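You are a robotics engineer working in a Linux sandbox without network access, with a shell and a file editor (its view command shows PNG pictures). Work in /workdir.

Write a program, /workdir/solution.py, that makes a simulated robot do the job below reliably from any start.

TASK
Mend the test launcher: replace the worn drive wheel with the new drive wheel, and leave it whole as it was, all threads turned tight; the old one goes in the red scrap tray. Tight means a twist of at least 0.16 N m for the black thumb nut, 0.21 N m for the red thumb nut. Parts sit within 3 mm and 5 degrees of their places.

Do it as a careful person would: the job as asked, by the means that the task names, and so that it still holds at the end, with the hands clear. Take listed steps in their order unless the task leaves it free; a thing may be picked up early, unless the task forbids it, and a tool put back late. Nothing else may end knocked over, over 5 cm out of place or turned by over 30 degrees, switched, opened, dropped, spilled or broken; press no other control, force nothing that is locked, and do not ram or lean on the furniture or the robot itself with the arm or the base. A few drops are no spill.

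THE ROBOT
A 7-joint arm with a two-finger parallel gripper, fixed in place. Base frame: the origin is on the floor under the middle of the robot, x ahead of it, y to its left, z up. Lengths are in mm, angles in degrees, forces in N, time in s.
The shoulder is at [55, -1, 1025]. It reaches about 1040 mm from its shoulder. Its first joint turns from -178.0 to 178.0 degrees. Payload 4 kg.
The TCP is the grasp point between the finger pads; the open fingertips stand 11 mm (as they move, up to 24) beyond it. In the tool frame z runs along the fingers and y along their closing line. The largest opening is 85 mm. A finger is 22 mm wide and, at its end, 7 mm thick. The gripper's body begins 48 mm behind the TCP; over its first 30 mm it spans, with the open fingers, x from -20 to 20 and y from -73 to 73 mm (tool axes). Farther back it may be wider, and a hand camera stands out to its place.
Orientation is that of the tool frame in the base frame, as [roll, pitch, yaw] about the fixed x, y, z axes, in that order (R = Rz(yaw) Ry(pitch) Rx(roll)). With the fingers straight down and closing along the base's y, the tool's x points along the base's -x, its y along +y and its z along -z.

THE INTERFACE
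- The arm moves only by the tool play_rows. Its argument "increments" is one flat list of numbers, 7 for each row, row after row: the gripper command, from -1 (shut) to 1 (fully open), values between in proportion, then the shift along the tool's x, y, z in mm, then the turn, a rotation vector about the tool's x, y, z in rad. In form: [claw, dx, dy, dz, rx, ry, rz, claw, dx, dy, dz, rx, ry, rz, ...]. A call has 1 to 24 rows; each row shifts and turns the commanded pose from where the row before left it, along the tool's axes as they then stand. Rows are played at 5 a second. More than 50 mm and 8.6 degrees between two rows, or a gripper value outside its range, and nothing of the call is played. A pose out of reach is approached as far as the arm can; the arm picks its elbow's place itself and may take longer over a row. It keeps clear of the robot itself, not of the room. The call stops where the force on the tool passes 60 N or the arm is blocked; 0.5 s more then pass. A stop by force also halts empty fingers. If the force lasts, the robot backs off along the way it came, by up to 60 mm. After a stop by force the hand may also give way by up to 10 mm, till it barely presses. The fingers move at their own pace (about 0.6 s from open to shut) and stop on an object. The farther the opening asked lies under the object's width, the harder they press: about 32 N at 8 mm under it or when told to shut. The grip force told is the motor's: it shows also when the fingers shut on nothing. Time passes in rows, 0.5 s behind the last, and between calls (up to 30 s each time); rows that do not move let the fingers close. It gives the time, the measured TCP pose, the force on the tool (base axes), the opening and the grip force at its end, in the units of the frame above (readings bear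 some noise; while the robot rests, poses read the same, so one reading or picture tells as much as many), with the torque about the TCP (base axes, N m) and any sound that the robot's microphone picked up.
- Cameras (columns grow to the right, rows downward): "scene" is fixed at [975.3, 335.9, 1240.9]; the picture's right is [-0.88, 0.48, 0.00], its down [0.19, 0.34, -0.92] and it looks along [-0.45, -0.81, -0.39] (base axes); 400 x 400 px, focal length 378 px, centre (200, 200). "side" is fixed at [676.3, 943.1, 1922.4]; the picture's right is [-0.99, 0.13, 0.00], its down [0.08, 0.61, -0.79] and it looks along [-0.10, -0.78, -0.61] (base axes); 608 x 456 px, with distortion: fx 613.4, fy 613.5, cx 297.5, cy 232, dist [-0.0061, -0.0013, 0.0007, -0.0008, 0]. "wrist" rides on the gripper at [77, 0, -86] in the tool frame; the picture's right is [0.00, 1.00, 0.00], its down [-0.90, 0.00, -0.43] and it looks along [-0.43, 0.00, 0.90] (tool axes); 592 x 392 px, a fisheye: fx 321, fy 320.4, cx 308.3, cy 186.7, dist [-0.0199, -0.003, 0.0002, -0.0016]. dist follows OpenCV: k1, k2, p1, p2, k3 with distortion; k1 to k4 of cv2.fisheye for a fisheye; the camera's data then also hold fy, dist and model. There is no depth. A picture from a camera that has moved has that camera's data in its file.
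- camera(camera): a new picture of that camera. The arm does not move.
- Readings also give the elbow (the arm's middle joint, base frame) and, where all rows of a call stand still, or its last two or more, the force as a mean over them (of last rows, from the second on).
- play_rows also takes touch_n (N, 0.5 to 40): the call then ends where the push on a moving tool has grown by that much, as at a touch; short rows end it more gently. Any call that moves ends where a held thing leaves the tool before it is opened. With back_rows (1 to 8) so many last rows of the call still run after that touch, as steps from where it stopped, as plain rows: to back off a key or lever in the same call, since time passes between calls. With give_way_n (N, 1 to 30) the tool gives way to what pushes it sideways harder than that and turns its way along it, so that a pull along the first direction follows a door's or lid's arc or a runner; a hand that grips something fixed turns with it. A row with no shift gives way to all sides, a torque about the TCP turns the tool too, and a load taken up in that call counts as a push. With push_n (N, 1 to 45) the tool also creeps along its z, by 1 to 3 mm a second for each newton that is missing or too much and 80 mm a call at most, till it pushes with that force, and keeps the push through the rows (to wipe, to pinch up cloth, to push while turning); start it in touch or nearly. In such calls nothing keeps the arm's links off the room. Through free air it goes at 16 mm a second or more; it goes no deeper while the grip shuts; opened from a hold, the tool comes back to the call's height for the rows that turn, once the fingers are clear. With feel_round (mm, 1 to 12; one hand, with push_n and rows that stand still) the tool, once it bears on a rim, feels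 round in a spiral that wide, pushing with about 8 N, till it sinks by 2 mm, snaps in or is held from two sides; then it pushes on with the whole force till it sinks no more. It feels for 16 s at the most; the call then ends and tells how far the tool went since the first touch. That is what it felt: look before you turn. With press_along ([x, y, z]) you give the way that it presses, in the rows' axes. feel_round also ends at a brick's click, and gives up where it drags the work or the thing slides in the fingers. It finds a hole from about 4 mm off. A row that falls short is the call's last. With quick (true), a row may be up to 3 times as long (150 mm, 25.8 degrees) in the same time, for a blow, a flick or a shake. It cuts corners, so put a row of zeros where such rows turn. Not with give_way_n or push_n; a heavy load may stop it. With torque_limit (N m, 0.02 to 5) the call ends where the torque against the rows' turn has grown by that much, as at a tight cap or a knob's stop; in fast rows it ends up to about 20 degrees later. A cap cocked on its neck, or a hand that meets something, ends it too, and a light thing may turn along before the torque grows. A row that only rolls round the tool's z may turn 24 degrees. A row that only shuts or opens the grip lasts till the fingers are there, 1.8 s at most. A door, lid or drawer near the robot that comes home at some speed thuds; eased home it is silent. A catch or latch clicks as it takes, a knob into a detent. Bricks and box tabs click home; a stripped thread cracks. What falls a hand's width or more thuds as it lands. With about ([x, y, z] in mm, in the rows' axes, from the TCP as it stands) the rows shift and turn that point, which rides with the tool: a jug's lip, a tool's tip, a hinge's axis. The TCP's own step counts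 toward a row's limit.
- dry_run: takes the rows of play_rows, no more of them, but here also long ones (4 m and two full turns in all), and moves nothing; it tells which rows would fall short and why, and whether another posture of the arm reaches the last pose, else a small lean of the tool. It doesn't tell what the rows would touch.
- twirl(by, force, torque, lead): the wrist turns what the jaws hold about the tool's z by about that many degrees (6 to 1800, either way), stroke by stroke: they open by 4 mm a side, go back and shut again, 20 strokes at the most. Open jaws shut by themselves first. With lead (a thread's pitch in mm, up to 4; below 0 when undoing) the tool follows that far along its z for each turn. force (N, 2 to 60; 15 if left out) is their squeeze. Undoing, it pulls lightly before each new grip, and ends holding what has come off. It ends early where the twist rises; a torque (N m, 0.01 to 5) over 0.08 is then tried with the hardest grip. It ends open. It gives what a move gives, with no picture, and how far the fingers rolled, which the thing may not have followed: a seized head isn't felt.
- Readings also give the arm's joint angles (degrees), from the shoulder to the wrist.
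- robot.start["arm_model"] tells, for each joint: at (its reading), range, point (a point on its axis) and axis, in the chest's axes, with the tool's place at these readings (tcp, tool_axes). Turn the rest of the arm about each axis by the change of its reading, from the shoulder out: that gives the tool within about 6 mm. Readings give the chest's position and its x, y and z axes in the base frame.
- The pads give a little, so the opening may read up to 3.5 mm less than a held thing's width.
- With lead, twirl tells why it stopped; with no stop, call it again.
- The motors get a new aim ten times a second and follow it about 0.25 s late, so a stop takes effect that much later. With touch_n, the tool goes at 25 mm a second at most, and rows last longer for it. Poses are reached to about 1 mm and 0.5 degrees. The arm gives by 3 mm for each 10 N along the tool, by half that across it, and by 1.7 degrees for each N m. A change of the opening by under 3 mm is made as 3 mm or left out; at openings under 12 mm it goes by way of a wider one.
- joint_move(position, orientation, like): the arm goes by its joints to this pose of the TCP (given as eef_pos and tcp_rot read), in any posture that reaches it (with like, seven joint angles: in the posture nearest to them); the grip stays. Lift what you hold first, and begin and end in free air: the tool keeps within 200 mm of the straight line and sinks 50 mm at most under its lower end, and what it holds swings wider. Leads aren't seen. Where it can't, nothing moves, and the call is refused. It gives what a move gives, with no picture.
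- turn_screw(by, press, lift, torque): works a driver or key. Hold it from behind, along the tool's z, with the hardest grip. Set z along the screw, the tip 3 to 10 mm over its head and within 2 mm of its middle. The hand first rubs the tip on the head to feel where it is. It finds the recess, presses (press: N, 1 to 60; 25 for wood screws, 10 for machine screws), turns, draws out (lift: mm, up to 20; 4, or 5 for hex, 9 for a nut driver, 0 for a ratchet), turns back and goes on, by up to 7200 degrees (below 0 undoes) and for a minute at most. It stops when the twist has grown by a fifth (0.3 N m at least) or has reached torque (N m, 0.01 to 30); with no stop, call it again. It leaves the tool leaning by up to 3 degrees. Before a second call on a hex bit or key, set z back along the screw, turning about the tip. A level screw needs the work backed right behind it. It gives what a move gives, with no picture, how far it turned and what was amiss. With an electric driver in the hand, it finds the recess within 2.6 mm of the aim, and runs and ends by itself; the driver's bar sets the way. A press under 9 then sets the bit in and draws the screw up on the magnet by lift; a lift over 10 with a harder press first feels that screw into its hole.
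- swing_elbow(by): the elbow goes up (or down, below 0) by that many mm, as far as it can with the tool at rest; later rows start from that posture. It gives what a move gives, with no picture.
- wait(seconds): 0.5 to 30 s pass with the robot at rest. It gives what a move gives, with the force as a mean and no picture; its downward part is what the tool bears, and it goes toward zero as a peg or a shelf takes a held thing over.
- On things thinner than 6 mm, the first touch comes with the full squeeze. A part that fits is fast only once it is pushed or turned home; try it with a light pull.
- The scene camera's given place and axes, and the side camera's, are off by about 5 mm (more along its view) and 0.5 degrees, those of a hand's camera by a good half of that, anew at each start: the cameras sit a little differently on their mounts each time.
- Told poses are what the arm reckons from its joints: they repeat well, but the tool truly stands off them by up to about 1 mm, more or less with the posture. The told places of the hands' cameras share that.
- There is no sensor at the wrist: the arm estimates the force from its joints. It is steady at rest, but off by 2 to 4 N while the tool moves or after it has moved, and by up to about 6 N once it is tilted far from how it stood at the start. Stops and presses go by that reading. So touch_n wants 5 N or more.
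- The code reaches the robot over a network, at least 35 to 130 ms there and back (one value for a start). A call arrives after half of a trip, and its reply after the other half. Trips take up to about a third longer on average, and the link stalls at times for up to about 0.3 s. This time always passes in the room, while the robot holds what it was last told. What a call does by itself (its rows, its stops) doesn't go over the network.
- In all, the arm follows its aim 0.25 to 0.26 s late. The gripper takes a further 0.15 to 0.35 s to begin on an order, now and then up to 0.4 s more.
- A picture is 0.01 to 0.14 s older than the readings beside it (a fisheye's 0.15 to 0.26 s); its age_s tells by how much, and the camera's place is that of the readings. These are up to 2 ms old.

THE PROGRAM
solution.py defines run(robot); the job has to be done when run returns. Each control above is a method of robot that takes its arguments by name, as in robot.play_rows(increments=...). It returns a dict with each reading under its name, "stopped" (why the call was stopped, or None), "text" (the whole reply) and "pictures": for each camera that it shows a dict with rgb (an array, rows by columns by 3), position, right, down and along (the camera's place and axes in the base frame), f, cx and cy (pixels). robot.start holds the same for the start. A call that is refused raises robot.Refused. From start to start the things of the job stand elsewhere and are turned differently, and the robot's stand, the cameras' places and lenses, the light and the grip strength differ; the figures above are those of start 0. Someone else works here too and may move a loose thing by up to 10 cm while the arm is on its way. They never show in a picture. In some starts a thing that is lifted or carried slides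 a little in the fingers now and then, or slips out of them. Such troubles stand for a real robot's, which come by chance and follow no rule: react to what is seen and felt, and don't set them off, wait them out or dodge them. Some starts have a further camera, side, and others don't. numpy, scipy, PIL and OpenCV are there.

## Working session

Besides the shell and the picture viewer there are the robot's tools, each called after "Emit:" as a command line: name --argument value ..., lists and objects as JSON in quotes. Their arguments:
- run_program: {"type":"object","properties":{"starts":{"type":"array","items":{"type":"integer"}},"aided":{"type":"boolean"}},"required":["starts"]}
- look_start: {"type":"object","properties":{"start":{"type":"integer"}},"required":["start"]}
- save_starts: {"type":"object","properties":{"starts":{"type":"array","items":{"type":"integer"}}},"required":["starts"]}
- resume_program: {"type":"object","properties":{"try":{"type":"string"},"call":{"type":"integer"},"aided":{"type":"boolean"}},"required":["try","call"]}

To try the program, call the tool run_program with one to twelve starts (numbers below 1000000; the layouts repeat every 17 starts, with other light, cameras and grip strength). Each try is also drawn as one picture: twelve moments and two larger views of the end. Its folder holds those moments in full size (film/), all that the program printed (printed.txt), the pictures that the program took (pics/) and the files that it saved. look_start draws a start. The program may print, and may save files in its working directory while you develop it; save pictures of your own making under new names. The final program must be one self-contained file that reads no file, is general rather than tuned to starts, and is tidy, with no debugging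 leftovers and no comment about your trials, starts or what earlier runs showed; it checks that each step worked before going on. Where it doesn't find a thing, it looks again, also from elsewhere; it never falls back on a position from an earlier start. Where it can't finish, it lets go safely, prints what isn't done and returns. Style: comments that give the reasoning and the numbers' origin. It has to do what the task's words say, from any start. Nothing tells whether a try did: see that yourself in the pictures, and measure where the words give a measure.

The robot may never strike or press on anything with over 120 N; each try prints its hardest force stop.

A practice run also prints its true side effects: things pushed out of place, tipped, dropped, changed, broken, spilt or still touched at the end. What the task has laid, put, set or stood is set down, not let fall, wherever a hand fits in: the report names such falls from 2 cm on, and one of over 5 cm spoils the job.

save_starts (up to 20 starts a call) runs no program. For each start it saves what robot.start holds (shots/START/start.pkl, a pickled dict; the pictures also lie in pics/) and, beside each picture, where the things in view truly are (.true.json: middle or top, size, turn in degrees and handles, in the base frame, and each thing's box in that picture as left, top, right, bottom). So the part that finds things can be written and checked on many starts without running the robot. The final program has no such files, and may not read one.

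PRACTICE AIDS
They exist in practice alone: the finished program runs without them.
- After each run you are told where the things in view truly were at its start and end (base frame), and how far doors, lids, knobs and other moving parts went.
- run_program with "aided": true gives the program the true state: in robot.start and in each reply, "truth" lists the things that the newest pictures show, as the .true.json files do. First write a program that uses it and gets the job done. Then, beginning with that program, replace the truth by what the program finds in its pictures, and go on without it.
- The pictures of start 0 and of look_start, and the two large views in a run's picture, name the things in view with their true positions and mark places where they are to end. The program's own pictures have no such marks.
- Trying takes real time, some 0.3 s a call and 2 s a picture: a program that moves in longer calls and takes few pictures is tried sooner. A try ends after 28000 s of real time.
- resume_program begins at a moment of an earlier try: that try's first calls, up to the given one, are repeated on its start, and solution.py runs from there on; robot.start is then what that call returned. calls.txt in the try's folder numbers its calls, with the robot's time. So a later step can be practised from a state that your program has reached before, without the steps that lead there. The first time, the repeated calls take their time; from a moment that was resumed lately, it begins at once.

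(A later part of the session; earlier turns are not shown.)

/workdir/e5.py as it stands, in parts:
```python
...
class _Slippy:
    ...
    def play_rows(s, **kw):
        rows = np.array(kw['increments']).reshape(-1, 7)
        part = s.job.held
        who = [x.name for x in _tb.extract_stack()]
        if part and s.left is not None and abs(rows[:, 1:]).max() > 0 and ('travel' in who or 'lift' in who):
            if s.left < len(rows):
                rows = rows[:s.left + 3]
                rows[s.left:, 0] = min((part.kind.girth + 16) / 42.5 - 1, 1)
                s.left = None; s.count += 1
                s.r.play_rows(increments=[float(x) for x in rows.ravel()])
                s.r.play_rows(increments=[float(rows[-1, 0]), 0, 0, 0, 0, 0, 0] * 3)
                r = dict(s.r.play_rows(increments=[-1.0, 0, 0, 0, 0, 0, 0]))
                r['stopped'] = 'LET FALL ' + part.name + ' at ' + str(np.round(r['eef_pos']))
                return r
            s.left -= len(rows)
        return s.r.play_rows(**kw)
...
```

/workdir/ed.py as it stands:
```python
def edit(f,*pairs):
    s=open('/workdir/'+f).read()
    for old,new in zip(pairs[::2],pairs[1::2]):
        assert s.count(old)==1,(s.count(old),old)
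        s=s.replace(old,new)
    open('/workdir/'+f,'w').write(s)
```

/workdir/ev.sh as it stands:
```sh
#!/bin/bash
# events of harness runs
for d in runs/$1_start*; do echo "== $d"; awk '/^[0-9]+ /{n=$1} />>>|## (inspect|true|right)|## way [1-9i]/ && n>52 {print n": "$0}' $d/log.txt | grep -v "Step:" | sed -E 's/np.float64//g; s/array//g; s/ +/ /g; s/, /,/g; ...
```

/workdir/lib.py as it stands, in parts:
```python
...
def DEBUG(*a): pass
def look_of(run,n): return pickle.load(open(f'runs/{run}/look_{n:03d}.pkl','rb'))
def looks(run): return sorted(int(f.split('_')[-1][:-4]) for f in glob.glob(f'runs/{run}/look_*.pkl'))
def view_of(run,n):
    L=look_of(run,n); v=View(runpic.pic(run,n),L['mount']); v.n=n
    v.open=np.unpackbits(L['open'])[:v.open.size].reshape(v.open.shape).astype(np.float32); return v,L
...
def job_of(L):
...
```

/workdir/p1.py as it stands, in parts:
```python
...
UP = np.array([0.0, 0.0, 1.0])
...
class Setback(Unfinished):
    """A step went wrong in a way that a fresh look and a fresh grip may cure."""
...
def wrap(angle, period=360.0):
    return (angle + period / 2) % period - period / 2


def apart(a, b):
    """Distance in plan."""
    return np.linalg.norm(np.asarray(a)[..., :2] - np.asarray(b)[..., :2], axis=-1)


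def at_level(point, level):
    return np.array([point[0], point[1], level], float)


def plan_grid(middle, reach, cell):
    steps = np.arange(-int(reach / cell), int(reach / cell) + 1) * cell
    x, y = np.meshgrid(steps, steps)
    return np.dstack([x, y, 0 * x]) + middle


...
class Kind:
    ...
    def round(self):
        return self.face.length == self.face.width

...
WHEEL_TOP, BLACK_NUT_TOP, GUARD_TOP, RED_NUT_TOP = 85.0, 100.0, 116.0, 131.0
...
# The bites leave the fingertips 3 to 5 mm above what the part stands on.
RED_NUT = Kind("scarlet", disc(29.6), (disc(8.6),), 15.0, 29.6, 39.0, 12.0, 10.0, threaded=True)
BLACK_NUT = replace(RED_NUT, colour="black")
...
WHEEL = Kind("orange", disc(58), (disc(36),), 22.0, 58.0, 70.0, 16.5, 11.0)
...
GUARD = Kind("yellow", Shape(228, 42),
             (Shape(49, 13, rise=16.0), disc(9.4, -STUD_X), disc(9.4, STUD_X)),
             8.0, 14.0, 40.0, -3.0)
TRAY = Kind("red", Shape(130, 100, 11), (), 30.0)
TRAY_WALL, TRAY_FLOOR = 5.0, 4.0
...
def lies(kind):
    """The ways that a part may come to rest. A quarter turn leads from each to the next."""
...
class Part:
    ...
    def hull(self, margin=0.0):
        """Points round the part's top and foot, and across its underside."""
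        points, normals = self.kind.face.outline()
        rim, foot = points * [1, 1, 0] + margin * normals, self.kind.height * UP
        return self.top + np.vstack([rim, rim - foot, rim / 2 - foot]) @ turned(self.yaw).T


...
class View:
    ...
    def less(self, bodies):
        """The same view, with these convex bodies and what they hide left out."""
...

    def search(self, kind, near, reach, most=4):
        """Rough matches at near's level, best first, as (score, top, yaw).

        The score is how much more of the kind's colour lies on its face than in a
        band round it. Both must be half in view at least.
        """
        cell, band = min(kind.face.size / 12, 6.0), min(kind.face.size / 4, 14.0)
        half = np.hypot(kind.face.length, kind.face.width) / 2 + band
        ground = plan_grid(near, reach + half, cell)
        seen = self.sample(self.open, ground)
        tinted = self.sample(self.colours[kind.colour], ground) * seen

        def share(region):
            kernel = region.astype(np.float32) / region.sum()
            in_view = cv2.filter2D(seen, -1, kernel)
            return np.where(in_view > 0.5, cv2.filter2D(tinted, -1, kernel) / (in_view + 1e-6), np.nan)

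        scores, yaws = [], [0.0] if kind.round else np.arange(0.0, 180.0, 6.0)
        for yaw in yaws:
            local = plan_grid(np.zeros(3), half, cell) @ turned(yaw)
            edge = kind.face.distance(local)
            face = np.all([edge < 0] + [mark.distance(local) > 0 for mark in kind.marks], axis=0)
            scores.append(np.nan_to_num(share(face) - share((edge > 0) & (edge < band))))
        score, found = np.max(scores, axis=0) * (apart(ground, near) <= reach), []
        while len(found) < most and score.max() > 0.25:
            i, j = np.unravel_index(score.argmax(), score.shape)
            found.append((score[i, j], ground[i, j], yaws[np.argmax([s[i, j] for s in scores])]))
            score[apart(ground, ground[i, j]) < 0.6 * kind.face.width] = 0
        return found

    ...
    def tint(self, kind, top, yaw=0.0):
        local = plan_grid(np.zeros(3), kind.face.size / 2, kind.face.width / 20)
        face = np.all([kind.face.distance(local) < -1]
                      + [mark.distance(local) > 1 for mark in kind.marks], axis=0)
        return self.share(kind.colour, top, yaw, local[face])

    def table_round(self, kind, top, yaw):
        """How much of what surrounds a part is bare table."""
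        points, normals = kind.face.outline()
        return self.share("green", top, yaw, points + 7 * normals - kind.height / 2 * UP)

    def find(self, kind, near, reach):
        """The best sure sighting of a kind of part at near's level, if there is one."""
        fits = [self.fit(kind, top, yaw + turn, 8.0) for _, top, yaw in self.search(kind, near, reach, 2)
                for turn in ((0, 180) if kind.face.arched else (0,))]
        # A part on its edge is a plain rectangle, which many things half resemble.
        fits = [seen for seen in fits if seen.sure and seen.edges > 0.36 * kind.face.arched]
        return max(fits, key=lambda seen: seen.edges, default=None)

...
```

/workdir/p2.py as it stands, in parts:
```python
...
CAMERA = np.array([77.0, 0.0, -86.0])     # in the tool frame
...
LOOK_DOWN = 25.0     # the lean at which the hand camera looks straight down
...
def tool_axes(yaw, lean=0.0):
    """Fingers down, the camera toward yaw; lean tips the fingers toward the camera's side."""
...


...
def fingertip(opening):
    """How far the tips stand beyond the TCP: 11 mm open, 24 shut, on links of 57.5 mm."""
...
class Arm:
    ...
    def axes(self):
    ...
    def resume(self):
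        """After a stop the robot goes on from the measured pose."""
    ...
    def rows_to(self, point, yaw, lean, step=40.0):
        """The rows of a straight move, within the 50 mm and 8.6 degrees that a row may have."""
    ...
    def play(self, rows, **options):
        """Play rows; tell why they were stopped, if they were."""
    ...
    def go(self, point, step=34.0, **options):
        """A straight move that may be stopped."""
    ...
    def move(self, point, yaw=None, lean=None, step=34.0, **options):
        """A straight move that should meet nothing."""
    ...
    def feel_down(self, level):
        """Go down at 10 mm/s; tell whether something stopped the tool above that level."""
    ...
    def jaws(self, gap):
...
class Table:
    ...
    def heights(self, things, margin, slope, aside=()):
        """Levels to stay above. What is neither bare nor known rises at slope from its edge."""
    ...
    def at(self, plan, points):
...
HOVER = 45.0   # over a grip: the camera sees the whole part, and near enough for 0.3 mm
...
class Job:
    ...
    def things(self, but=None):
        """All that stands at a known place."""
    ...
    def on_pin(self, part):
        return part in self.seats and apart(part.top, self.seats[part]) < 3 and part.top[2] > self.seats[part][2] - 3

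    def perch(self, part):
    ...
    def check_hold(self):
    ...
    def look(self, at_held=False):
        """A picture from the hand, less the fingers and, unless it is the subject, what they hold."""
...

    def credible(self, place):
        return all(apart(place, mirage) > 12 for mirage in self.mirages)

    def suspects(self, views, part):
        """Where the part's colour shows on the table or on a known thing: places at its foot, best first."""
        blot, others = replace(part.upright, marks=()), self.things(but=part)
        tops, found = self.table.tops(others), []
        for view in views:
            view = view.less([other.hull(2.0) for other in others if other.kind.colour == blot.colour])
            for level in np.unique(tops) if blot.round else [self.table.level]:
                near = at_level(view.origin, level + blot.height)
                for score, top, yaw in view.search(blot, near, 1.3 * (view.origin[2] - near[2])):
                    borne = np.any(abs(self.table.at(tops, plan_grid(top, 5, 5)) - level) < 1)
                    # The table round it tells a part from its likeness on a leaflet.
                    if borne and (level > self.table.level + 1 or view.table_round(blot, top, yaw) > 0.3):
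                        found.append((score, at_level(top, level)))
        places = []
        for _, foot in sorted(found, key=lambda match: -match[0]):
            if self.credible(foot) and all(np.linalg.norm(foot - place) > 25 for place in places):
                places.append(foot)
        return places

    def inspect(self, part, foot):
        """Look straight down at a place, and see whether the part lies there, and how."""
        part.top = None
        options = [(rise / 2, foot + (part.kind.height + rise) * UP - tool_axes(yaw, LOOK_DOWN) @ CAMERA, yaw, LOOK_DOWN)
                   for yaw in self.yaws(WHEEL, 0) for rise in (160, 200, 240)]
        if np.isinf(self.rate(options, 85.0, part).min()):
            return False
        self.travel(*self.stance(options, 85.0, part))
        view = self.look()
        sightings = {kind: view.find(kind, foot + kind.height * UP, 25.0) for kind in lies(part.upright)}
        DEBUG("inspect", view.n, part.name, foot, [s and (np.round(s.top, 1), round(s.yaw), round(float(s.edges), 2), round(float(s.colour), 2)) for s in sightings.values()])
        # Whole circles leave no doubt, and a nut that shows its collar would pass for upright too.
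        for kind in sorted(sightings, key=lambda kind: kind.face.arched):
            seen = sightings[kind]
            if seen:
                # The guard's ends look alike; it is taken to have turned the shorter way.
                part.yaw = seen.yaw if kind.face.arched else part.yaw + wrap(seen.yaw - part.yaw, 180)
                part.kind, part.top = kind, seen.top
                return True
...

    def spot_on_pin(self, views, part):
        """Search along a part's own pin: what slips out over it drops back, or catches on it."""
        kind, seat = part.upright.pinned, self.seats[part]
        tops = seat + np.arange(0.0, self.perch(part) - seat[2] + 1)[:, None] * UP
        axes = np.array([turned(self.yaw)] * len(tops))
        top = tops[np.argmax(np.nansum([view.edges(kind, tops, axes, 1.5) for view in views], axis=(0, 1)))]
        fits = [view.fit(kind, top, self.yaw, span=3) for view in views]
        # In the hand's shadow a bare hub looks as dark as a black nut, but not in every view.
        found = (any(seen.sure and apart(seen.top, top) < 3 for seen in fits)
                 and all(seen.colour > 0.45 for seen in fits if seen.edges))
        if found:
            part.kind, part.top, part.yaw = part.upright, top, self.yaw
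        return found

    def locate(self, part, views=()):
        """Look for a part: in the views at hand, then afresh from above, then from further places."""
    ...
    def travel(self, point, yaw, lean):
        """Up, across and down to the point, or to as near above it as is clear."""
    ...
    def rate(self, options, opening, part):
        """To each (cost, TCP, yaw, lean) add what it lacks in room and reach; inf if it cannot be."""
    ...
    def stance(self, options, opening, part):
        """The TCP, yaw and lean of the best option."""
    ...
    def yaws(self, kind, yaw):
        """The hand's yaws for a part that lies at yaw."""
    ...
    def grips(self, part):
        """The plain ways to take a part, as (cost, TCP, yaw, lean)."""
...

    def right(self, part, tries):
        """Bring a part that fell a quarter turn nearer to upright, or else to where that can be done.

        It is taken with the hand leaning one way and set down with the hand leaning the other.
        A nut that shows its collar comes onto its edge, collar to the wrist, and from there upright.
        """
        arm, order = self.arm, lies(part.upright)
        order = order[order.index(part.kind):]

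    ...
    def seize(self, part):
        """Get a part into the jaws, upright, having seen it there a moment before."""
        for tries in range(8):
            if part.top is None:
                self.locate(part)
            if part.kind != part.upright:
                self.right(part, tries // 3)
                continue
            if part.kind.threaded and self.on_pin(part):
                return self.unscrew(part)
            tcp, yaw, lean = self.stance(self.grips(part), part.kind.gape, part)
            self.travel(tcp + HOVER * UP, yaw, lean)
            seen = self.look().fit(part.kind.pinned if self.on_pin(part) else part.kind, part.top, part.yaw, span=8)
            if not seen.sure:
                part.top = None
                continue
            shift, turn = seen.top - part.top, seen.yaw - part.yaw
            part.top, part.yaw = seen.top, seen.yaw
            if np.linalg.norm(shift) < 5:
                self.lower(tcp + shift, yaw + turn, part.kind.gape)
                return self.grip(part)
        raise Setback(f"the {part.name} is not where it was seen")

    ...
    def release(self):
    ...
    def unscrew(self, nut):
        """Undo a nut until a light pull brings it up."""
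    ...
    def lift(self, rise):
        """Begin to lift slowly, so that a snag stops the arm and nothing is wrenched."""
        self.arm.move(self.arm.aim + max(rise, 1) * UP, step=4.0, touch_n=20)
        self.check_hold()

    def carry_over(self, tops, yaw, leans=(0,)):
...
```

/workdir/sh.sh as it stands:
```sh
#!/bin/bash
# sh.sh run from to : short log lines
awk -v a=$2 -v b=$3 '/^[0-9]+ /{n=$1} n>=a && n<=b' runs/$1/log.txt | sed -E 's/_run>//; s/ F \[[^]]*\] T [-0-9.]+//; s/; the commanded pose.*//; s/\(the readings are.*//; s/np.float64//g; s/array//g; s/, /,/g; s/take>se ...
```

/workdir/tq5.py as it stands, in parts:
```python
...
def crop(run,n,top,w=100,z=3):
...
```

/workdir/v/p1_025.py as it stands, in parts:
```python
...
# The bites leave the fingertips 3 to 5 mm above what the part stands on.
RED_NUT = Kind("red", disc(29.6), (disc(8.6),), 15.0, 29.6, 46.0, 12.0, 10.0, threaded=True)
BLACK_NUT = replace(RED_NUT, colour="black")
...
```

Emit:
run_program --starts '[0,1,3,5,9,12,14,13]' --aided true

```text
start 0: the program ran to its end; ended at 1323 s after 586 calls; force stops 0; side effects: none; picture: runs/026_start0/film.png
truly, at the start (base frame, mm): wheel guard middle [594.0, -382.0, 860.0], turned -135.0 degrees; drive wheel middle [623.0, -353.0, 814.0], turned -135.0 degrees; drive wheel middle [512.0, -620.0, 751.0], turned 77.0 degrees; red thumb nut middle [665.0, -311.0, 863.0], turned -135.0 degrees; black thumb nut middle [565.0, -411.0, 833.0], turned -135.0 degrees; red thumb nut middle [523.0, -453.0, 863.0], turned -135.0 degrees; worn drive wheel middle [565.0, -411.0, 814.0], turned -135.0 degrees; red scrap tray top [717.0, -246.0, 745.0], turned 148.0 degrees
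truly, at the end (base frame, mm): wheel guard middle [594.0, -381.0, 860.0], turned -135.0 degrees; drive wheel middle [623.0, -353.0, 814.0], turned -135.0 degrees; drive wheel middle [565.0, -411.0, 814.0], turned 34.0 degrees; red thumb nut middle [665.0, -311.0, 863.0], turned 118.0 degrees; red thumb nut middle [523.0, -453.0, 863.0], turned -156.0 degrees; worn drive wheel middle [718.0, -246.0, 757.0], turned 135.0 degrees; red scrap tray top [718.0, -246.0, 745.0], turned 148.0 degrees; scrap tray middle [718.0, -246.0, 757.0], turned 148.0 degrees; leaflet middle [890.0, -568.0, 873.0], turned -134.0 degrees
Step: find the launcher, the new wheel and the tray.
Step: take off the red nuts and the guard.
Trying again: LET FALL guard at [ 489. -302.  819.].
Step: take the worn wheel off and put it in the tray.
Step: fit the new wheel and tighten the black nuts.
Trying again: LET FALL black nut at [ 549. -402.  896.].
Step: fit the guard and tighten the red nuts.
Done: the new wheel is in, the launcher is whole and tight, the worn wheel is in the tray.

start 1: the program ran to its end; ended at 237 s after 110 calls; force stops 0; side effects: none; picture: runs/026_start1/film.png
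truly, at the start (base frame, mm): wheel guard middle [523.0, -382.0, 860.0], turned -135.0 degrees; drive wheel middle [552.0, -353.0, 814.0], turned -135.0 degrees; drive wheel middle [353.0, -525.0, 751.0], turned 78.0 degrees; black thumb nut middle [552.0, -353.0, 833.0], turned -135.0 degrees; red thumb nut middle [594.0, -311.0, 863.0], turned -135.0 degrees; black thumb nut middle [494.0, -411.0, 833.0], turned -135.0 degrees; red thumb nut middle [452.0, -453.0, 863.0], turned -135.0 degrees; worn drive wheel middle [494.0, -411.0, 814.0], turned -135.0 degrees; red scrap tray top [658.0, -177.0, 743.0], turned -135.0 degrees
truly, at the end (base frame, mm): wheel guard middle [523.0, -382.0, 860.0], turned -135.0 degrees; drive wheel middle [552.0, -353.0, 814.0], turned -135.0 degrees; drive wheel middle [353.0, -525.0, 751.0], turned 78.0 degrees; black thumb nut middle [552.0, -353.0, 833.0], turned -135.0 degrees; red thumb nut middle [675.0, -132.0, 751.0], turned -67.0 degrees; black thumb nut middle [494.0, -411.0, 833.0], turned -135.0 degrees; red thumb nut middle [452.0, -453.0, 863.0], turned -135.0 degrees; worn drive wheel middle [494.0, -411.0, 814.0], turned -135.0 degrees; red scrap tray top [658.0, -177.0, 743.0], turned -135.0 degrees; scrap tray middle [658.0, -177.0, 755.0], turned -135.0 degrees; used cork middle [794.0, -27.0, 753.0], turned 15.0 degrees; used frame middle [820.0, -20.0, 757.0], turned 15.0 degrees; used frame middle [892.0, -117.0, 757.0], turned -85.0 degrees; used cork middle [890.0, -91.0, 753.0], turned -85.0 degrees; used frame middle [865.0, 65.0, 757.0], turned -150.0 degrees
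Step: find the launcher, the new wheel and the tray.
Step: take off the red nuts and the guard.
Trying again: LET FALL red nut at [675. -97. 811.].
Trying again: no room for the hand at the red nut.
Trying again: no room for the hand at the red nut.
Trying again: no room for the hand at the red nut.
Trying again: no room for the hand at the red nut.
Trying again: no room for the hand at the red nut.
Trying again: no room for the hand at the red nut.
Trying again: no room for the hand at the red nut.
Not done: take off the red nuts and the guard, and all that follows it (it kept going wrong).

start 3: the program ran to its end; ended at 795 s after 410 calls; force stops 2, the hardest at 75 N; side effects: none; picture: runs/026_start3/film.png
truly, at the start (base frame, mm): wheel guard middle [417.0, -346.0, 860.0], turned -135.0 degrees; drive wheel middle [446.0, -317.0, 814.0], turned -135.0 degrees; drive wheel middle [247.0, -522.0, 751.0], turned 170.0 degrees; red thumb nut middle [488.0, -276.0, 863.0], turned -135.0 degrees; red thumb nut middle [346.0, -417.0, 863.0], turned -135.0 degrees; worn drive wheel middle [388.0, -375.0, 814.0], turned -135.0 degrees; red scrap tray top [552.0, -141.0, 743.0], turned -135.0 degrees; scrap tray middle [552.0, -141.0, 755.0], turned -135.0 degrees
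truly, at the end (base frame, mm): wheel guard middle [526.0, -435.0, 752.0], turned -135.0 degrees; drive wheel middle [446.0, -317.0, 814.0], turned -135.0 degrees; drive wheel middle [247.0, -522.0, 751.0], turned 170.0 degrees; black thumb nut middle [446.0, -317.0, 833.0], turned -135.0 degrees; red thumb nut middle [350.0, -231.0, 747.0], turned -141.0 degrees; black thumb nut middle [279.0, -395.0, 747.0], turned -83.0 degrees; red thumb nut middle [266.0, -318.0, 747.0], turned 114.0 degrees; worn drive wheel middle [388.0, -375.0, 814.0], turned -135.0 degrees; red scrap tray top [552.0, -141.0, 743.0], turned -135.0 degrees; scrap tray middle [552.0, -141.0, 755.0], turned -135.0 degrees; leaflet middle [564.0, -631.0, 873.0], turned -152.0 degrees
Step: find the launcher, the new wheel and the tray.
Step: take off the red nuts and the guard.
Step: take the worn wheel off and put it in the tray.
Trying again: LET FALL black nut at [ 236. -386.  839.].
Trying again: the jaws did not shut on the black nut.
Trying again: LET FALL black nut at [ 444. -313.  851.].
Trying again: stopped in row 1: the held thing left the tool; the commanded pose is now the measured one.
Trying again: the jaws did not shut on the black nut.
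Trying again: the black nut is not to be seen.
Trying again: the jaws did not shut on the black nut.
Trying again: stopped in row 2: the force on the tool passed its limit at 60 N (the readings are from after the stop); the commanded pose is now the measured one.
Not done: take the worn wheel off and put it in the tray, and all that follows it (it kept going wrong).

start 5: the program ran to its end; ended at 580 s after 297 calls; force stops 0; side effects: none; picture: runs/026_start5/film.png
truly, at the start (base frame, mm): wheel guard middle [594.0, -382.0, 860.0], turned -135.0 degrees; drive wheel middle [623.0, -353.0, 814.0], turned -135.0 degrees; drive wheel middle [404.0, -522.0, 751.0], turned -166.0 degrees; black thumb nut middle [623.0, -353.0, 833.0], turned -135.0 degrees; red thumb nut middle [665.0, -311.0, 863.0], turned -135.0 degrees; black thumb nut middle [565.0, -411.0, 833.0], turned -135.0 degrees; red thumb nut middle [523.0, -453.0, 863.0], turned -135.0 degrees; worn drive wheel middle [565.0, -411.0, 814.0], turned -135.0 degrees; red scrap tray top [728.0, -251.0, 745.0], turned -25.0 degrees
truly, at the end (base frame, mm): wheel guard middle [594.0, -382.0, 860.0], turned -135.0 degrees; drive wheel middle [623.0, -353.0, 814.0], turned -135.0 degrees; drive wheel middle [404.0, -522.0, 751.0], turned -166.0 degrees; black thumb nut middle [623.0, -353.0, 833.0], turned -135.0 degrees; red thumb nut middle [714.0, -114.0, 747.0], turned -142.0 degrees; black thumb nut middle [565.0, -411.0, 833.0], turned -135.0 degrees; red thumb nut middle [400.0, -474.0, 747.0], turned 71.0 degrees; worn drive wheel middle [565.0, -411.0, 814.0], turned -135.0 degrees; red scrap tray top [728.0, -251.0, 745.0], turned -25.0 degrees; scrap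 tray middle [728.0, -251.0, 757.0], turned -25.0 degrees
Step: find the launcher, the new wheel and the tray.
Step: take off the red nuts and the guard.
Trying again: LET FALL red nut at [ 437. -443.  811.].
Trying again: the red nut is not to be seen.
Trying again: the red nut is not to be seen.
Trying again: the red nut is not to be seen.
Trying again: the red nut is not to be seen.
Trying again: the red nut is not to be seen.
Trying again: the red nut is not to be seen.
Trying again: the red nut is not to be seen.
Not done: take off the red nuts and the guard, and all that follows it (it kept going wrong).

start 9: the program ran to its end; ended at 634 s after 348 calls; force stops 0; side effects: guard nut on the floor; picture: runs/026_start9/film.png
truly, at the start (base frame, mm): wheel guard middle [382.0, -453.0, 860.0], turned -135.0 degrees; drive wheel middle [411.0, -424.0, 814.0], turned -135.0 degrees; drive wheel middle [420.0, -547.0, 751.0], turned 108.0 degrees; black thumb nut middle [411.0, -424.0, 833.0], turned -135.0 degrees; red thumb nut middle [452.0, -382.0, 863.0], turned -135.0 degrees; black thumb nut middle [353.0, -482.0, 833.0], turned -135.0 degrees; red thumb nut middle [311.0, -523.0, 863.0], turned -135.0 degrees; worn drive wheel middle [353.0, -482.0, 814.0], turned -135.0 degrees; red scrap tray top [516.0, -248.0, 743.0], turned -135.0 degrees; scrap tray middle [516.0, -248.0, 755.0], turned -135.0 degrees
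truly, at the end (base frame, mm): wheel guard middle [382.0, -453.0, 860.0], turned -135.0 degrees; drive wheel middle [411.0, -424.0, 814.0], turned -135.0 degrees; drive wheel middle [420.0, -547.0, 751.0], turned 108.0 degrees; black thumb nut middle [411.0, -424.0, 833.0], turned -135.0 degrees; red thumb nut middle [558.0, -377.0, 747.0], turned -133.0 degrees; black thumb nut middle [353.0, -482.0, 833.0], turned -135.0 degrees; red thumb nut middle [37.0, -468.0, 7.0], turned -91.0 degrees; worn drive wheel middle [353.0, -482.0, 814.0], turned -135.0 degrees; red scrap tray top [516.0, -248.0, 743.0], turned -135.0 degrees; scrap tray middle [516.0, -248.0, 755.0], turned -135.0 degrees
Step: find the launcher, the new wheel and the tray.
Step: take off the red nuts and the guard.
Trying again: LET FALL red nut at [ 213. -559.  844.].
Trying again: the red nut is not to be seen.
Trying again: the red nut is not to be seen.
Trying again: the red nut is not to be seen.
Trying again: the red nut is not to be seen.
Trying again: the red nut is not to be seen.
Trying again: the red nut is not to be seen.
Trying again: the red nut is not to be seen.
Not done: take off the red nuts and the guard, and all that follows it (it kept going wrong).

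start 12: the program ran to its end; ended at 246 s after 120 calls; force stops 0; side effects: none; picture: runs/026_start12/film.png
truly, at the start (base frame, mm): wheel guard middle [417.0, -488.0, 860.0], turned -135.0 degrees; drive wheel middle [446.0, -459.0, 814.0], turned -135.0 degrees; drive wheel middle [568.0, -467.0, 751.0], turned -156.0 degrees; black thumb nut middle [446.0, -459.0, 833.0], turned -135.0 degrees; red thumb nut middle [488.0, -417.0, 863.0], turned -135.0 degrees; black thumb nut middle [388.0, -517.0, 833.0], turned -135.0 degrees; red thumb nut middle [346.0, -559.0, 863.0], turned -135.0 degrees; worn drive wheel middle [388.0, -517.0, 814.0], turned -135.0 degrees; red scrap tray top [551.0, -283.0, 743.0], turned -135.0 degrees; scrap tray middle [551.0, -283.0, 755.0], turned -135.0 degrees; used cork middle [688.0, -133.0, 753.0], turned 15.0 degrees; used frame middle [714.0, -126.0, 757.0], turned 15.0 degrees
truly, at the end (base frame, mm): wheel guard middle [417.0, -488.0, 860.0], turned -135.0 degrees; drive wheel middle [446.0, -459.0, 814.0], turned -135.0 degrees; drive wheel middle [568.0, -467.0, 751.0], turned -156.0 degrees; black thumb nut middle [446.0, -459.0, 833.0], turned -135.0 degrees; red thumb nut middle [537.0, -393.0, 754.0], turned 43.0 degrees; black thumb nut middle [388.0, -517.0, 833.0], turned -135.0 degrees; red thumb nut middle [346.0, -559.0, 863.0], turned -135.0 degrees; worn drive wheel middle [388.0, -517.0, 814.0], turned -135.0 degrees; red scrap tray top [551.0, -283.0, 743.0], turned -135.0 degrees; scrap tray middle [551.0, -283.0, 755.0], turned -135.0 degrees; leaflet middle [661.0, -668.0, 873.0], turned -130.0 degrees; used cork middle [688.0, -133.0, 753.0], turned 15.0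 degrees; used frame middle [786.0, -223.0, 757.0], turned -85.0 degrees; used frame middle [714.0, -126.0, 757.0], turned 15.0 degrees; used cork middle [784.0, -197.0, 753.0], turned -85.0 degrees
Step: find the launcher, the new wheel and the tray.
Step: take off the red nuts and the guard.
Trying again: LET FALL red nut at [ 604. -388.  856.].
Trying again: no room for the hand at the red nut.
Trying again: no room for the hand at the red nut.
Trying again: no room for the hand at the red nut.
Trying again: no room for the hand at the red nut.
Trying again: no room for the hand at the red nut.
Trying again: no room for the hand at the red nut.
Trying again: no room for the hand at the red nut.
Not done: take off the red nuts and the guard, and all that follows it (it kept going wrong).

start 14: the program ran to its end; ended at 1262 s after 576 calls; force stops 0; side effects: none; picture: runs/026_start14/film.png
truly, at the start (base frame, mm): wheel guard middle [488.0, -347.0, 860.0], turned -135.0 degrees; drive wheel middle [517.0, -318.0, 814.0], turned -135.0 degrees; drive wheel middle [460.0, -232.0, 751.0], turned 133.0 degrees; black thumb nut middle [517.0, -318.0, 833.0], turned -135.0 degrees; red thumb nut middle [559.0, -276.0, 863.0], turned -135.0 degrees; black thumb nut middle [459.0, -376.0, 833.0], turned -135.0 degrees; red thumb nut middle [417.0, -417.0, 863.0], turned -135.0 degrees; worn drive wheel middle [459.0, -376.0, 814.0], turned -135.0 degrees; red scrap tray top [639.0, -222.0, 743.0], turned -82.0 degrees
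truly, at the end (base frame, mm): wheel guard middle [489.0, -346.0, 860.0], turned -135.0 degrees; drive wheel middle [517.0, -318.0, 814.0], turned -135.0 degrees; drive wheel middle [459.0, -376.0, 814.0], turned 88.0 degrees; black thumb nut middle [517.0, -318.0, 833.0], turned -134.0 degrees; red thumb nut middle [559.0, -276.0, 863.0], turned 87.0 degrees; black thumb nut middle [459.0, -376.0, 833.0], turned -151.0 degrees; red thumb nut middle [417.0, -417.0, 863.0], turned -160.0 degrees; worn drive wheel middle [640.0, -222.0, 755.0], turned -135.0 degrees; red scrap tray top [639.0, -222.0, 743.0], turned -82.0 degrees; leaflet middle [713.0, -539.0, 873.0], turned -124.0 degrees; scrap tray middle [639.0, -222.0, 755.0], turned -82.0 degrees
Step: find the launcher, the new wheel and the tray.
Step: take off the red nuts and the guard.
Trying again: LET FALL red nut at [ 381. -279.  813.].
Step: take the worn wheel off and put it in the tray.
Step: fit the new wheel and tighten the black nuts.
Step: fit the guard and tighten the red nuts.
Trying again: LET FALL guard at [ 370. -366.  886.].
Done: the new wheel is in, the launcher is whole and tight, the worn wheel is in the tray.

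start 13: the program ran to its end; ended at 1435 s after 694 calls; force stops 0; side effects: none; picture: runs/026_start13/film.png
truly, at the start (base frame, mm): wheel guard middle [417.0, -417.0, 860.0], turned -135.0 degrees; drive wheel middle [446.0, -388.0, 814.0], turned -135.0 degrees; drive wheel middle [497.0, -469.0, 751.0], turned -40.0 degrees; red thumb nut middle [488.0, -347.0, 863.0], turned -135.0 degrees; black thumb nut middle [388.0, -446.0, 833.0], turned -135.0 degrees; red thumb nut middle [346.0, -488.0, 863.0], turned -135.0 degrees; worn drive wheel middle [388.0, -446.0, 814.0], turned -135.0 degrees; red scrap tray top [551.0, -212.0, 743.0], turned -135.0 degrees; scrap tray middle [551.0, -212.0, 755.0], turned -135.0 degrees; used cork middle [688.0, -62.0, 753.0], turned 15.0 degrees
truly, at the end (base frame, mm): wheel guard middle [418.0, -417.0, 860.0], turned -135.0 degrees; drive wheel middle [446.0, -388.0, 814.0], turned -135.0 degrees; drive wheel middle [388.0, -446.0, 814.0], turned 133.0 degrees; red thumb nut middle [488.0, -347.0, 863.0], turned -155.0 degrees; red thumb nut middle [346.0, -488.0, 863.0], turned -97.0 degrees; worn drive wheel middle [552.0, -213.0, 755.0], turned -165.0 degrees; red scrap tray top [552.0, -212.0, 743.0], turned -135.0 degrees; leaflet middle [654.0, -583.0, 873.0], turned -127.0 degrees
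Step: find the launcher, the new wheel and the tray.
Step: take off the red nuts and the guard.
Trying again: stopped in row 7: the held thing left the tool; the commanded pose is now the measured one.
Trying again: LET FALL guard at [ 330. -321.  841.].
Step: take the worn wheel off and put it in the tray.
Step: fit the new wheel and tighten the black nuts.
Trying again: the new wheel stops 6 mm off its place.
Trying again: LET FALL new wheel at [ 371. -491.  908.].
Trying again: LET FALL new wheel at [ 339. -559.  899.].
Step: fit the guard and tighten the red nuts.
Done: the new wheel is in, the launcher is whole and tight, the worn wheel is in the tray.
```

```bash
cd /workdir; ./ev.sh 026 400 > v/ev.txt; for s in 1 5 12; do awk "/026_start$s\$/{f=1;print;next} /^==/{f=0} f" v/ev.txt | head -7; done; awk '/026_start3$/{f=1;print;next} /^==/{f=0} f' v/ev.txt | head -40; grep -E "inspect [0-9]+ scrap" runs/026_start1/log.txt | cut -c1-170; ./sh.sh 026_start1 85 94 150
```

```text
== runs/026_start1
94: >>> LET FALL red nut at [675. -97. 811.].
108: true red [675.0,-132.0,751.0] yaw -67.0 tilt 180
108: true scrap tray [658.0,-177.0,755.0] yaw -135.0 tilt 0
108: inspect 108 red nut [ 667.14 -142.7 743.76] [[ 675.3,-131.1,753.8]),0,0.61,0.85),None,[ 675. ,-131.4,758.8]),0,0.61,0.59)]
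108: >>> no room for the hand at the red nut.
108: >>> Not done: take off the red nuts and the guard,and all that follows it (it kept going wrong).
== runs/026_start5
145: >>> LET FALL red nut at [ 437. -443. 811.].
168: >>> the red nut is not to be seen.
295: >>> Not done: take off the red nuts and the guard,and all that follows it (it kept going wrong).
== runs/026_start12
95: >>> LET FALL red nut at [ 604. -388. 856.].
108: inspect 108 red nut [ 489.15 -306.25 769.76] [None,None,None]
112: inspect 112 red nut [ 501.49 -286.51 743.76] [None,None,None]
115: true scrap tray [551.0,-283.0,755.0] yaw -135.0 tilt 0
115: inspect 115 red nut [ 538.49 -242.11 743.76] [None,None,None]
118: true red [537.0,-393.0,754.0] yaw 43.0 tilt 90
== runs/026_start3
215: >>> LET FALL black nut at [ 236. -386. 839.].
229: true worn drive wheel [388.0,-375.0,814.0] yaw -135.0 tilt 0
229: inspect 229 black nut [ 389.08 -373.69 834.76] [None,None,[ 388.2,-373.9,849.8]),0,0.4,0.64)]
242: >>> the jaws did not shut on the black nut.
256: true drive wheel [446.0,-317.0,814.0] yaw -135.0 tilt 0
256: true black [446.0,-317.0,833.0] yaw -135.0 tilt 0
256: inspect 256 black nut [ 463.63 -300.33 822.76] [None,None,[ 446.1,-317.1,837.8]),0,0.4,1.0)]
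273: >>> LET FALL black nut at [ 444. -313. 851.].
274: >>> stopped in row 1: the held thing left the tool
289: true worn drive wheel [388.0,-375.0,814.0] yaw -135.0 tilt 0
289: inspect 289 black nut [ 387.87 -374.2 834.76] [None,None,[ 389. ,-373.7,849.8]),0,0.41,0.78)]
298: >>> the jaws did not shut on the black nut.
324: inspect 324 black nut [ 333.57 -158.66 737.76] [None,None,None]
328: inspect 328 black nut [ 388.41 -199.52 737.76] [None,None,None]
333: inspect 333 black nut [ 215.17 -277.06 737.76] [None,None,None]
337: true red [266.0,-318.0,747.0] yaw 114.0 tilt 0
337: inspect 337 black nut [ 282.14 -331.86 752.76] [None,None,None]
337: >>> the black nut is not to be seen.
351: true worn drive wheel [388.0,-375.0,814.0] yaw -135.0 tilt 0
351: inspect 351 black nut [ 385.4 -374.81 822.76] [None,None,None]
354: inspect 354 black nut [ 326.88 -437.58 742.76] [None,None,None]
357: true drive wheel [446.0,-317.0,814.0] yaw -135.0 tilt 0
357: true black [446.0,-317.0,833.0] yaw -134.0 tilt 0
357: inspect 357 black nut [ 452.68 -311.78 837.76] [None,None,[ 446.4,-317.9,852.8]),0,0.39,0.91)]
371: >>> the jaws did not shut on the black nut.
385: true worn drive wheel [388.0,-375.0,814.0] yaw -135.0 tilt 0
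385: inspect 385 black nut [ 385.71 -371.84 822.76] [None,None,None]
389: true drive wheel [446.0,-317.0,814.0] yaw -135.0 tilt 0
389: true black [446.0,-317.0,833.0] yaw -134.0 tilt 0
389: inspect 389 black nut [ 459.77 -304.27 822.76] [None,None,[ 446. ,-316.5,837.8]),0,0.44,1.0)]
408: >>> stopped in row 2: the force on the tool passed its limit at 60 N (the readings are from after the stop)
408: >>> Not done: take the worn wheel off and put it in the tray,and all that follows it (it kept going wrong).
   ## inspect 47 scrap tray [ 658.91 -176.76  739.76] [(array([ 657.6, -176.7,  769.8]), 45, 0.67, 0.98)]
85 t192 remove>unscrew>stroke>play_rows 16  p [593.7,-311.0,889.8] r [180,0,60] el [314,-201,1293] j [-37,51,-17,59,14,72,82] op 27.6  
86 t196 remove>unscrew>stroke>play_rows 16  p [593.4,-310.4,890.2] r [-180,0,-120] el [364,-114,1292] j [-20,50,24,60,-19,73,-78] op 41.7  
87 t200 remove>unscrew>stroke>play_rows 16  p [593.8,-310.9,890.6] r [180,0,60] el [312,-204,1293] j [-38,51,-18,59,14,72,82] op 27.6  
88 t201 remove>unscrew>_grip2>grip>pinch>jaws>play_rows 1  p [593.9,-311.1,890.5] r [180,0,60] el [312,-204,1293] j [-38,51,-18,59,14,72,82] op 27.6  
89 t203 remove>unscrew>play_rows 7 {'touch_n': 10} p [594.4,-311.2,900.2] r [180,0,60] el [311,-202,1296] j [-38,50,-18,58,14,74,82] op 27.6  
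90 t203 remove>take>lift>play_rows 1 {'touch_n': 20} p [594.2,-311.0,901.0] r [180,0,60] el [311,-202,1296] j [-38,50,-18,58,14,74,82] op 27.6  
   ## way 0 23
91 t204 remove>park>carry_over>travel>play_rows 1  p [593.8,-311.3,910.3] r [180,0,60] el [309,-200,1298] j [-38,50,-18,57,14,75,82] op 27.6  
92 t208 remove>park>carry_over>travel>play_rows 17  p [675.3,-96.2,811.1] r [-180,0,-56] el [404,-30,1265] j [-4,55,11,63,-10,63,-41] op 45.9  
93 t210 remove>park>carry_over>travel>play_rows 3  p [675.0,-96.6,810.4] r [180,0,-56] el [404,-30,1265] j [-4,55,11,63,-10,63,-41] op 45.6  
94 t211 remove>park>carry_over>travel>play_rows 1  p [675.1,-96.6,810.6] r [180,0,-56] el [404,-30,1265] j [-4,55,11,63,-10,63,-41] op 0.0  
>>> Trying again: LET FALL red nut at [675. -97. 811.].
```

```bash
cd /workdir && cat > tq9.py <<'E'
from lib import *
from tq5 import crop
ims=[]
for run,first,kind,true in (('026_start5',145,RED_NUT,[400,-474,755]),('026_start3',215,BLACK_NUT,[279,-395,755])):
    ns=[n for n in looks(run) if n>first][:3]; L=look_of(run,ns[-1]); j=job_of(L); part=Part('x',kind)
    print(run,[(t[0],np.round(t[1]).tolist()) for t in L['things'] if t[0]!='launcher'])
    for n in ns:
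        v=view_of(run,n)[0]; ims.append(crop(run,n,true,110))
        blot=replace(kind,marks=()); m=v.search(blot,np.array(true,float),20)
        print(n,[(round(s,2),t,v.table_round(blot,t,0)) for s,t,y in m], v.tint(blot,np.array(true,float)))
    print(np.round(j.suspects([view_of(run,n)[0] for n in ns],part)).tolist())
ims+=[crop('026_start1',108,[675,-132,755],200),crop('026_start12',118,[537,-393,755],260)]
cv2.imwrite('v/m.png',np.vstack([np.hstack(ims[:4]),np.hstack(ims[4:8])])[...,::-1])
E
python3 tq9.py
```

```text
026_start5 [('guard', [594.0, -382.0, 855.0]), ('red nut', [713.0, -114.0, 754.0]), ('black nut', [623.0, -353.0, 839.0]), ('black nut', [565.0, -411.0, 839.0]), ('wheel', [623.0, -353.0, 824.0]), ('wheel', [565.0, -411.0, 824.0]), ('new wheel', [403.0, -522.0, 761.0]), ('scrap tray', [728.0, -252.0, 769.0])]
150 [] 0.13081707
153 [] 0.04700897
156 [] 0.15252355
[]
026_start3 [('guard', [525.0, -435.0, 746.0]), ('red nut', [349.0, -231.0, 753.0]), ('red nut', [265.0, -318.0, 753.0]), ('black nut', [446.0, -317.0, 838.0]), ('wheel', [446.0, -317.0, 823.0]), ('worn wheel', [388.0, -375.0, 823.0]), ('new wheel', [247.0, -522.0, 760.0]), ('scrap tray', [551.0, -141.0, 768.0])]
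219 [(np.float32(0.29), array([ 279., -395.,  755.]), np.float32(0.98377824))] 0.33590576
222 [(np.float32(0.26), array([ 283.93, -390.07,  755.  ]), np.float32(0.41834852))] 0.16533872
225 [(np.float32(0.25), array([ 279., -395.,  755.]), np.float32(0.7028824))] 0.2823367
[[389.0, -374.0, 835.0], [306.0, -874.0, 738.0], [452.0, -312.0, 838.0], [358.0, -393.0, 793.0]]
```

View /workdir/v/m.png

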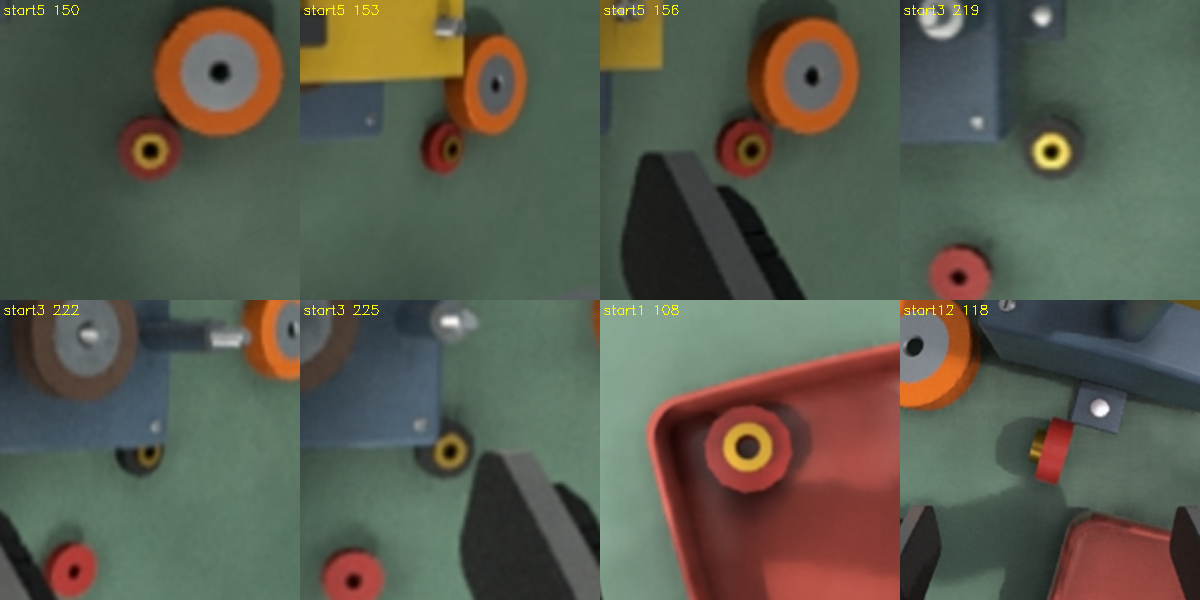

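```bash
cd /workdir && python3 - <<'E'
from ed import edit
s=open('p2.py').read()
a=s.index('    def credible(self, place):'); b=s.index('    def spot_on_pin(self')
new='''    def credible(self, place):
        return all(apart(place, mirage) > 12 for mirage in self.mirages)

    def sift(self, view, part):
        """The view with the part's colour struck out where a known thing accounts for it."""
        colour = part.kind.colour
        likes = [thing.hull(2.0) for thing in self.things(but=part) if thing.kind.colour == colour]
        mask = view.colours[colour] * view.less(likes).open
        return view.painted(colour, np.maximum(mask, view.colours["scarlet"]) if part.upright is RED_NUT else mask)

    def suspects(self, views, part):
        """Where the part may lie, on the table or on a known thing: places at its foot, best first."""
        table, blot, others = self.table, replace(part.upright, marks=()), self.things(but=part)
        shelves = {table.level + TRAY_FLOOR if other.kind is TRAY else other.top[2]
                   for other in others if blot.round and other.kind.face.size > 50}
        tops, found = table.tops(others, 3.0), []
        for view in views:
            view = self.sift(view, part)
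            tinted = np.maximum(view.colours[blot.colour], view.colours["yellow"] * blot.threaded)
            # A part that fell may show little of its colour, but on the table it is at least not green.
            searches = [(table.level, view.less([other.hull(2.0) for other in others])
                         .painted(blot.colour, (tinted + 1 - view.colours["green"]) / 2))]
            searches += [(level, view.painted(blot.colour, tinted) if level < table.level + WHEEL_TOP + 1 else view)
                         for level in shelves]
            for level, painted in searches:
                near = at_level(view.origin, level + blot.height)
                for score, top, yaw in painted.search(blot, near, 1.3 * (view.origin[2] - near[2]), 8):
                    borne = np.any(abs(table.at(tops, plan_grid(top, 5, 5)) - level) < 1)
                    # The table round it tells a part from its likeness on a leaflet.
                    if borne and (level > table.level or painted.table_round(blot, top, yaw) > 0.4):
                        found.append((score * (1 if level == table.level else 0.7), at_level(top, level)))
        places = []
        for _, foot in sorted(found, key=lambda match: -match[0]):
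            if self.credible(foot) and all(np.linalg.norm(foot - place) > 25 for place in places):
                places.append(foot)
        DEBUG("suspects", np.round(places[:8]).astype(int).tolist())
        return places

    def inspect(self, part, foot):
        """Look straight down at a place, and see whether the part lies there, and how."""
        part.top = None
        options = [(rise / 2, foot + (part.kind.height + rise) * UP - tool_axes(yaw, LOOK_DOWN) @ CAMERA, yaw, LOOK_DOWN)
                   for yaw in self.yaws(WHEEL, 0) for rise in (160, 200, 240)]
        if np.isinf(self.rate(options, 85.0, part).min()):
            return False
        self.travel(*self.stance(options, 85.0, part))
        view, tops = self.sift(self.look(), part), self.table.tops(self.things(), 2.0)
        sightings = {kind: view.find(kind, foot + kind.height * UP, 25.0) for kind in lies(part.upright)}
        DEBUG("inspect", view.n, part.name, foot, [s and (np.round(s.top, 1), round(s.yaw), round(float(s.edges), 2), round(float(s.colour), 2)) for s in sightings.values()])
        # Whole circles leave no doubt, and a nut that shows its collar would pass for upright too.
        for kind in sorted(sightings, key=lambda kind: kind.face.arched):
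            seen = sightings[kind]
            # Where a known thing stands, it is that thing that has been seen.
            if seen and self.table.at(tops, seen.top) < foot[2] + 6:
                # The guard's ends look alike; it is taken to have turned the shorter way.
                part.yaw = seen.yaw if kind.face.arched else part.yaw + wrap(seen.yaw - part.yaw, 180)
                part.kind, part.top = kind, seen.top
                return True
        return False

'''
open('p2.py','w').write(s[:a]+new+s[b:])
edit('p1.py','RED_NUT = Kind("scarlet",','RED_NUT = Kind("red",',
'''    def search(self, kind, near, reach, most=4):''','''    def painted(self, colour, mask):
        """The same view, with another mask for a colour."""
        view = copy.copy(self)
        view.colours = {**self.colours, colour: mask}
        return view

    def search(self, kind, near, reach, most=4):''')
edit('p2.py',
'''    def right(self, part, tries):''','''    def drag(self, part):
        """Press on a part with the shut fingertips, and draw it away from what hems it in."""
        arm, table = self.arm, self.table
        goal = part.top - part.kind.height * UP
        room = table.room(abs(table.heights(self.things(but=part), 2.0, 2.5, [part]) - goal[2]) < 6)
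        for _ in range(8):
            near = plan_grid(goal, table.CELL, table.CELL).reshape(-1, 3)
            goal = near[table.at(room, near).argmax()]
        way, crown = at_level(goal - part.top, 0), part.top + part.kind.crown * UP
        options = [(abs(lean), crown - tool_axes(yaw, lean) @ [-11 * np.sign(lean), 0, fingertip(0)], yaw, lean)
                   for yaw in self.yaws(WHEEL, 0) for lean in (0, 15, -15, 30)]
        costs = self.rate([(cost, tcp + way, yaw, lean) for cost, tcp, yaw, lean in options], 0.0, part)
        tcp, yaw, lean = self.stance([(cost, *option[1:]) for cost, option in zip(costs, options)], 0.0, part)
        DEBUG("drag", part.top, way, lean)
        self.travel(tcp + HOVER * UP, yaw, lean)
        arm.jaws(0.0)
        arm.move(tcp + 12 * UP, step=8.0, touch_n=10)
        if arm.feel_down(tcp[2] - 6):
            arm.play(arm.rows_to(arm.aim + way, arm.yaw, arm.lean, 3.0), push_n=7, press_along=(-arm.axes[2]).tolist())
            arm.resume()
        arm.move(arm.aim + HOVER * UP)
        self.inspect(part, goal)

    def right(self, part, tries):''',
'''        for tries in range(8):
            if part.top is None:
                self.locate(part)
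            if part.kind != part.upright:
                self.right(part, tries // 3)
                continue
            if part.kind.threaded and self.on_pin(part):
                return self.unscrew(part)
''','''        for tries in range(10):
            if part.top is None:
                self.locate(part)
            if part.kind.threaded and self.on_pin(part):
                return self.unscrew(part)
            if not self.on_pin(part) and np.isinf(self.rate(self.grips(part), part.kind.gape, part).min()):
                self.drag(part)
                continue
            if part.kind != part.upright:
                self.right(part, tries // 3)
                continue
''',
'''        self.arm.move(self.arm.aim + max(rise, 1) * UP, step=4.0, touch_n=20)
        self.check_hold()
''','''        arm, rest = self.arm, self.arm.aim
        snag = arm.go(rest + max(rise, 1) * UP, step=4.0, touch_n=30)
        self.check_hold()
        if snag:
            arm.go(rest, step=4.0, touch_n=40)
            self.release()
            raise Setback(snag)
''',
'''        return part in self.seats and apart(part.top, self.seats[part]) < 3 and part.top[2] > self.seats[part][2] - 3
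''','''        seat = self.seats.get(part)
        return seat is not None and apart(part.top, seat) < 3 and part.top[2] > seat[2] - 3
''')
edit('e5.py',"s.r.play_rows(increments=[float(x) for x in rows.ravel()])","s.r.play_rows(**{**kw, 'increments': [float(x) for x in rows.ravel()]})")
E
cat > tq9.py <<'E'
from lib import *
cases=[('026_start5',145,RED_NUT,[400,-474]),('026_start3',215,BLACK_NUT,[279,-395]),('026_start1',94,RED_NUT,[675,-132]),('026_start12',95,RED_NUT,[537,-393]),
('025_start1',94,RED_NUT,[662,-219]),('025_start3',220,BLACK_NUT,[197,-544]),('025_start0',353,BLACK_NUT,[460,-355]),('025_start5',258,BLACK_NUT,[343,-449]),('025_start0',704,RED_NUT,[510,-587]),('025_start12',251,BLACK_NUT,[0,0]),('025_start9',130,RED_NUT,[0,0]),('025_start0',171,GUARD,[490,-301])]
for run,first,kind,true in cases:
    ns=[n for n in looks(run) if n>first][:3]; L=look_of(run,ns[-1]); j=job_of(L); part=Part('x',kind)
    t=time.time(); s=j.suspects([view_of(run,n)[0] for n in ns],part)
    print(run,true,'rank',[i for i,p in enumerate(s) if apart(p,true)<20],len(s),np.round(s[:4]).astype(int).tolist(),'%.1fs'%(time.time()-t))
for run in sorted(glob.glob('runs/02[456]_start*')):
    run=run[5:]; ns=looks(run); ns=ns[1:4]
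    L=look_of(run,[n for n in looks(run) if n>60][0]); j=job_of(L); w,t=j.new_wheel.top,j.tray.top; j.new_wheel.top=j.tray.top=None
    j.guard.top=j.seats[j.guard]
    for n in j.red_nuts: n.top=j.seats[n]
    vs=[view_of(run,n)[0] for n in ns]
    a=j.suspects(vs,j.new_wheel); j.new_wheel.top=w; b=j.suspects(vs,j.tray)
    print(run[:3],run[9:],[i for i,p in enumerate(a) if apart(p,w)<22],len(a),[i for i,p in enumerate(b) if apart(p,t)<22],len(b),end=' | ')
E
python3 tq9.py
```

```text
026_start5 [400, -474] rank [0] 11 [[399, -474, 739], [742, -254, 743], [483, -465, 744], [718, -230, 743]] 1.6s
026_start3 [279, -395] rank [0, 1] 7 [[281, -393, 738], [295, -388, 793], [685, 1, 738], [895, -208, 738]] 1.8s
026_start1 [675, -132] rank [] 9 [[390, -517, 762], [427, -479, 745], [645, -234, 744], [610, -270, 745]] 1.6s
026_start12 [537, -393] rank [0] 9 [[536, -390, 740], [501, -287, 744], [541, -341, 744], [319, -586, 745]] 1.6s
025_start1 [662, -219] rank [1] 8 [[389, -516, 761], [647, -232, 743], [609, -271, 744], [424, -481, 744]] 1.6s
025_start3 [197, -544] rank [0] 10 [[197, -543, 738], [386, -373, 823], [211, -529, 760], [687, 4, 738]] 1.8s
025_start0 [460, -355] rank [0] 12 [[460, -354, 740], [566, -408, 825], [862, -33, 740], [1071, -246, 740]] 1.8s
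025_start5 [343, -449] rank [0] 9 [[342, -450, 740], [563, -413, 825], [862, -33, 740], [1071, -242, 740]] 1.8s
025_start0 [510, -587] rank [0] 12 [[509, -586, 740], [508, -494, 745], [685, -290, 770], [483, -467, 745]] 1.6s
025_start12 [0, 0] rank [] 8 [[393, -516, 825], [278, -464, 748], [408, -335, 748], [684, -141, 740]] 1.8s
025_start9 [0, 0] rank [] 9 [[468, -340, 744], [504, -303, 743], [271, -537, 744], [296, -562, 744]] 1.6s
025_start0 [490, -301] rank [0] 15 [[491, -305, 740], [414, -383, 740], [467, -323, 740], [432, -365, 740]] 1.6s
024 101 [0] 6 [0] 13 | 024 109 [0] 5 [0] 5 | 024 110 [0] 4 [0] 6 | 024 4 [0] 4 [0] 8 | 025 0 [0] 8 [0] 11 | 025 1 [0] 4 [0] 7 | 025 12 [0] 5 [0] 11 | 025 14 [0] 6 [0] 13 | 025 3 [0] 6 [0] 12 | 025 5 [0] 7 [0] 11 | 025 7 [0] 4 [0] 5 | 025 9 [0] 4 [0] 11 | Traceback (most recent call last):
  File "/workdir/tq9.py", line 15, in <module>
    print(run[:3],run[9:],[i for i,p in enumerate(a) if apart(p,w)<22],len(a),[i for i,p in enumerate(b) if apart(p,t)<22],len(b),end=' | ')
                                                                                                            ~~~~~^^^^^
  File "<string>", line 41, in apart
IndexError: too many indices for array: array is 0-dimensional, but 1 were indexed
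```

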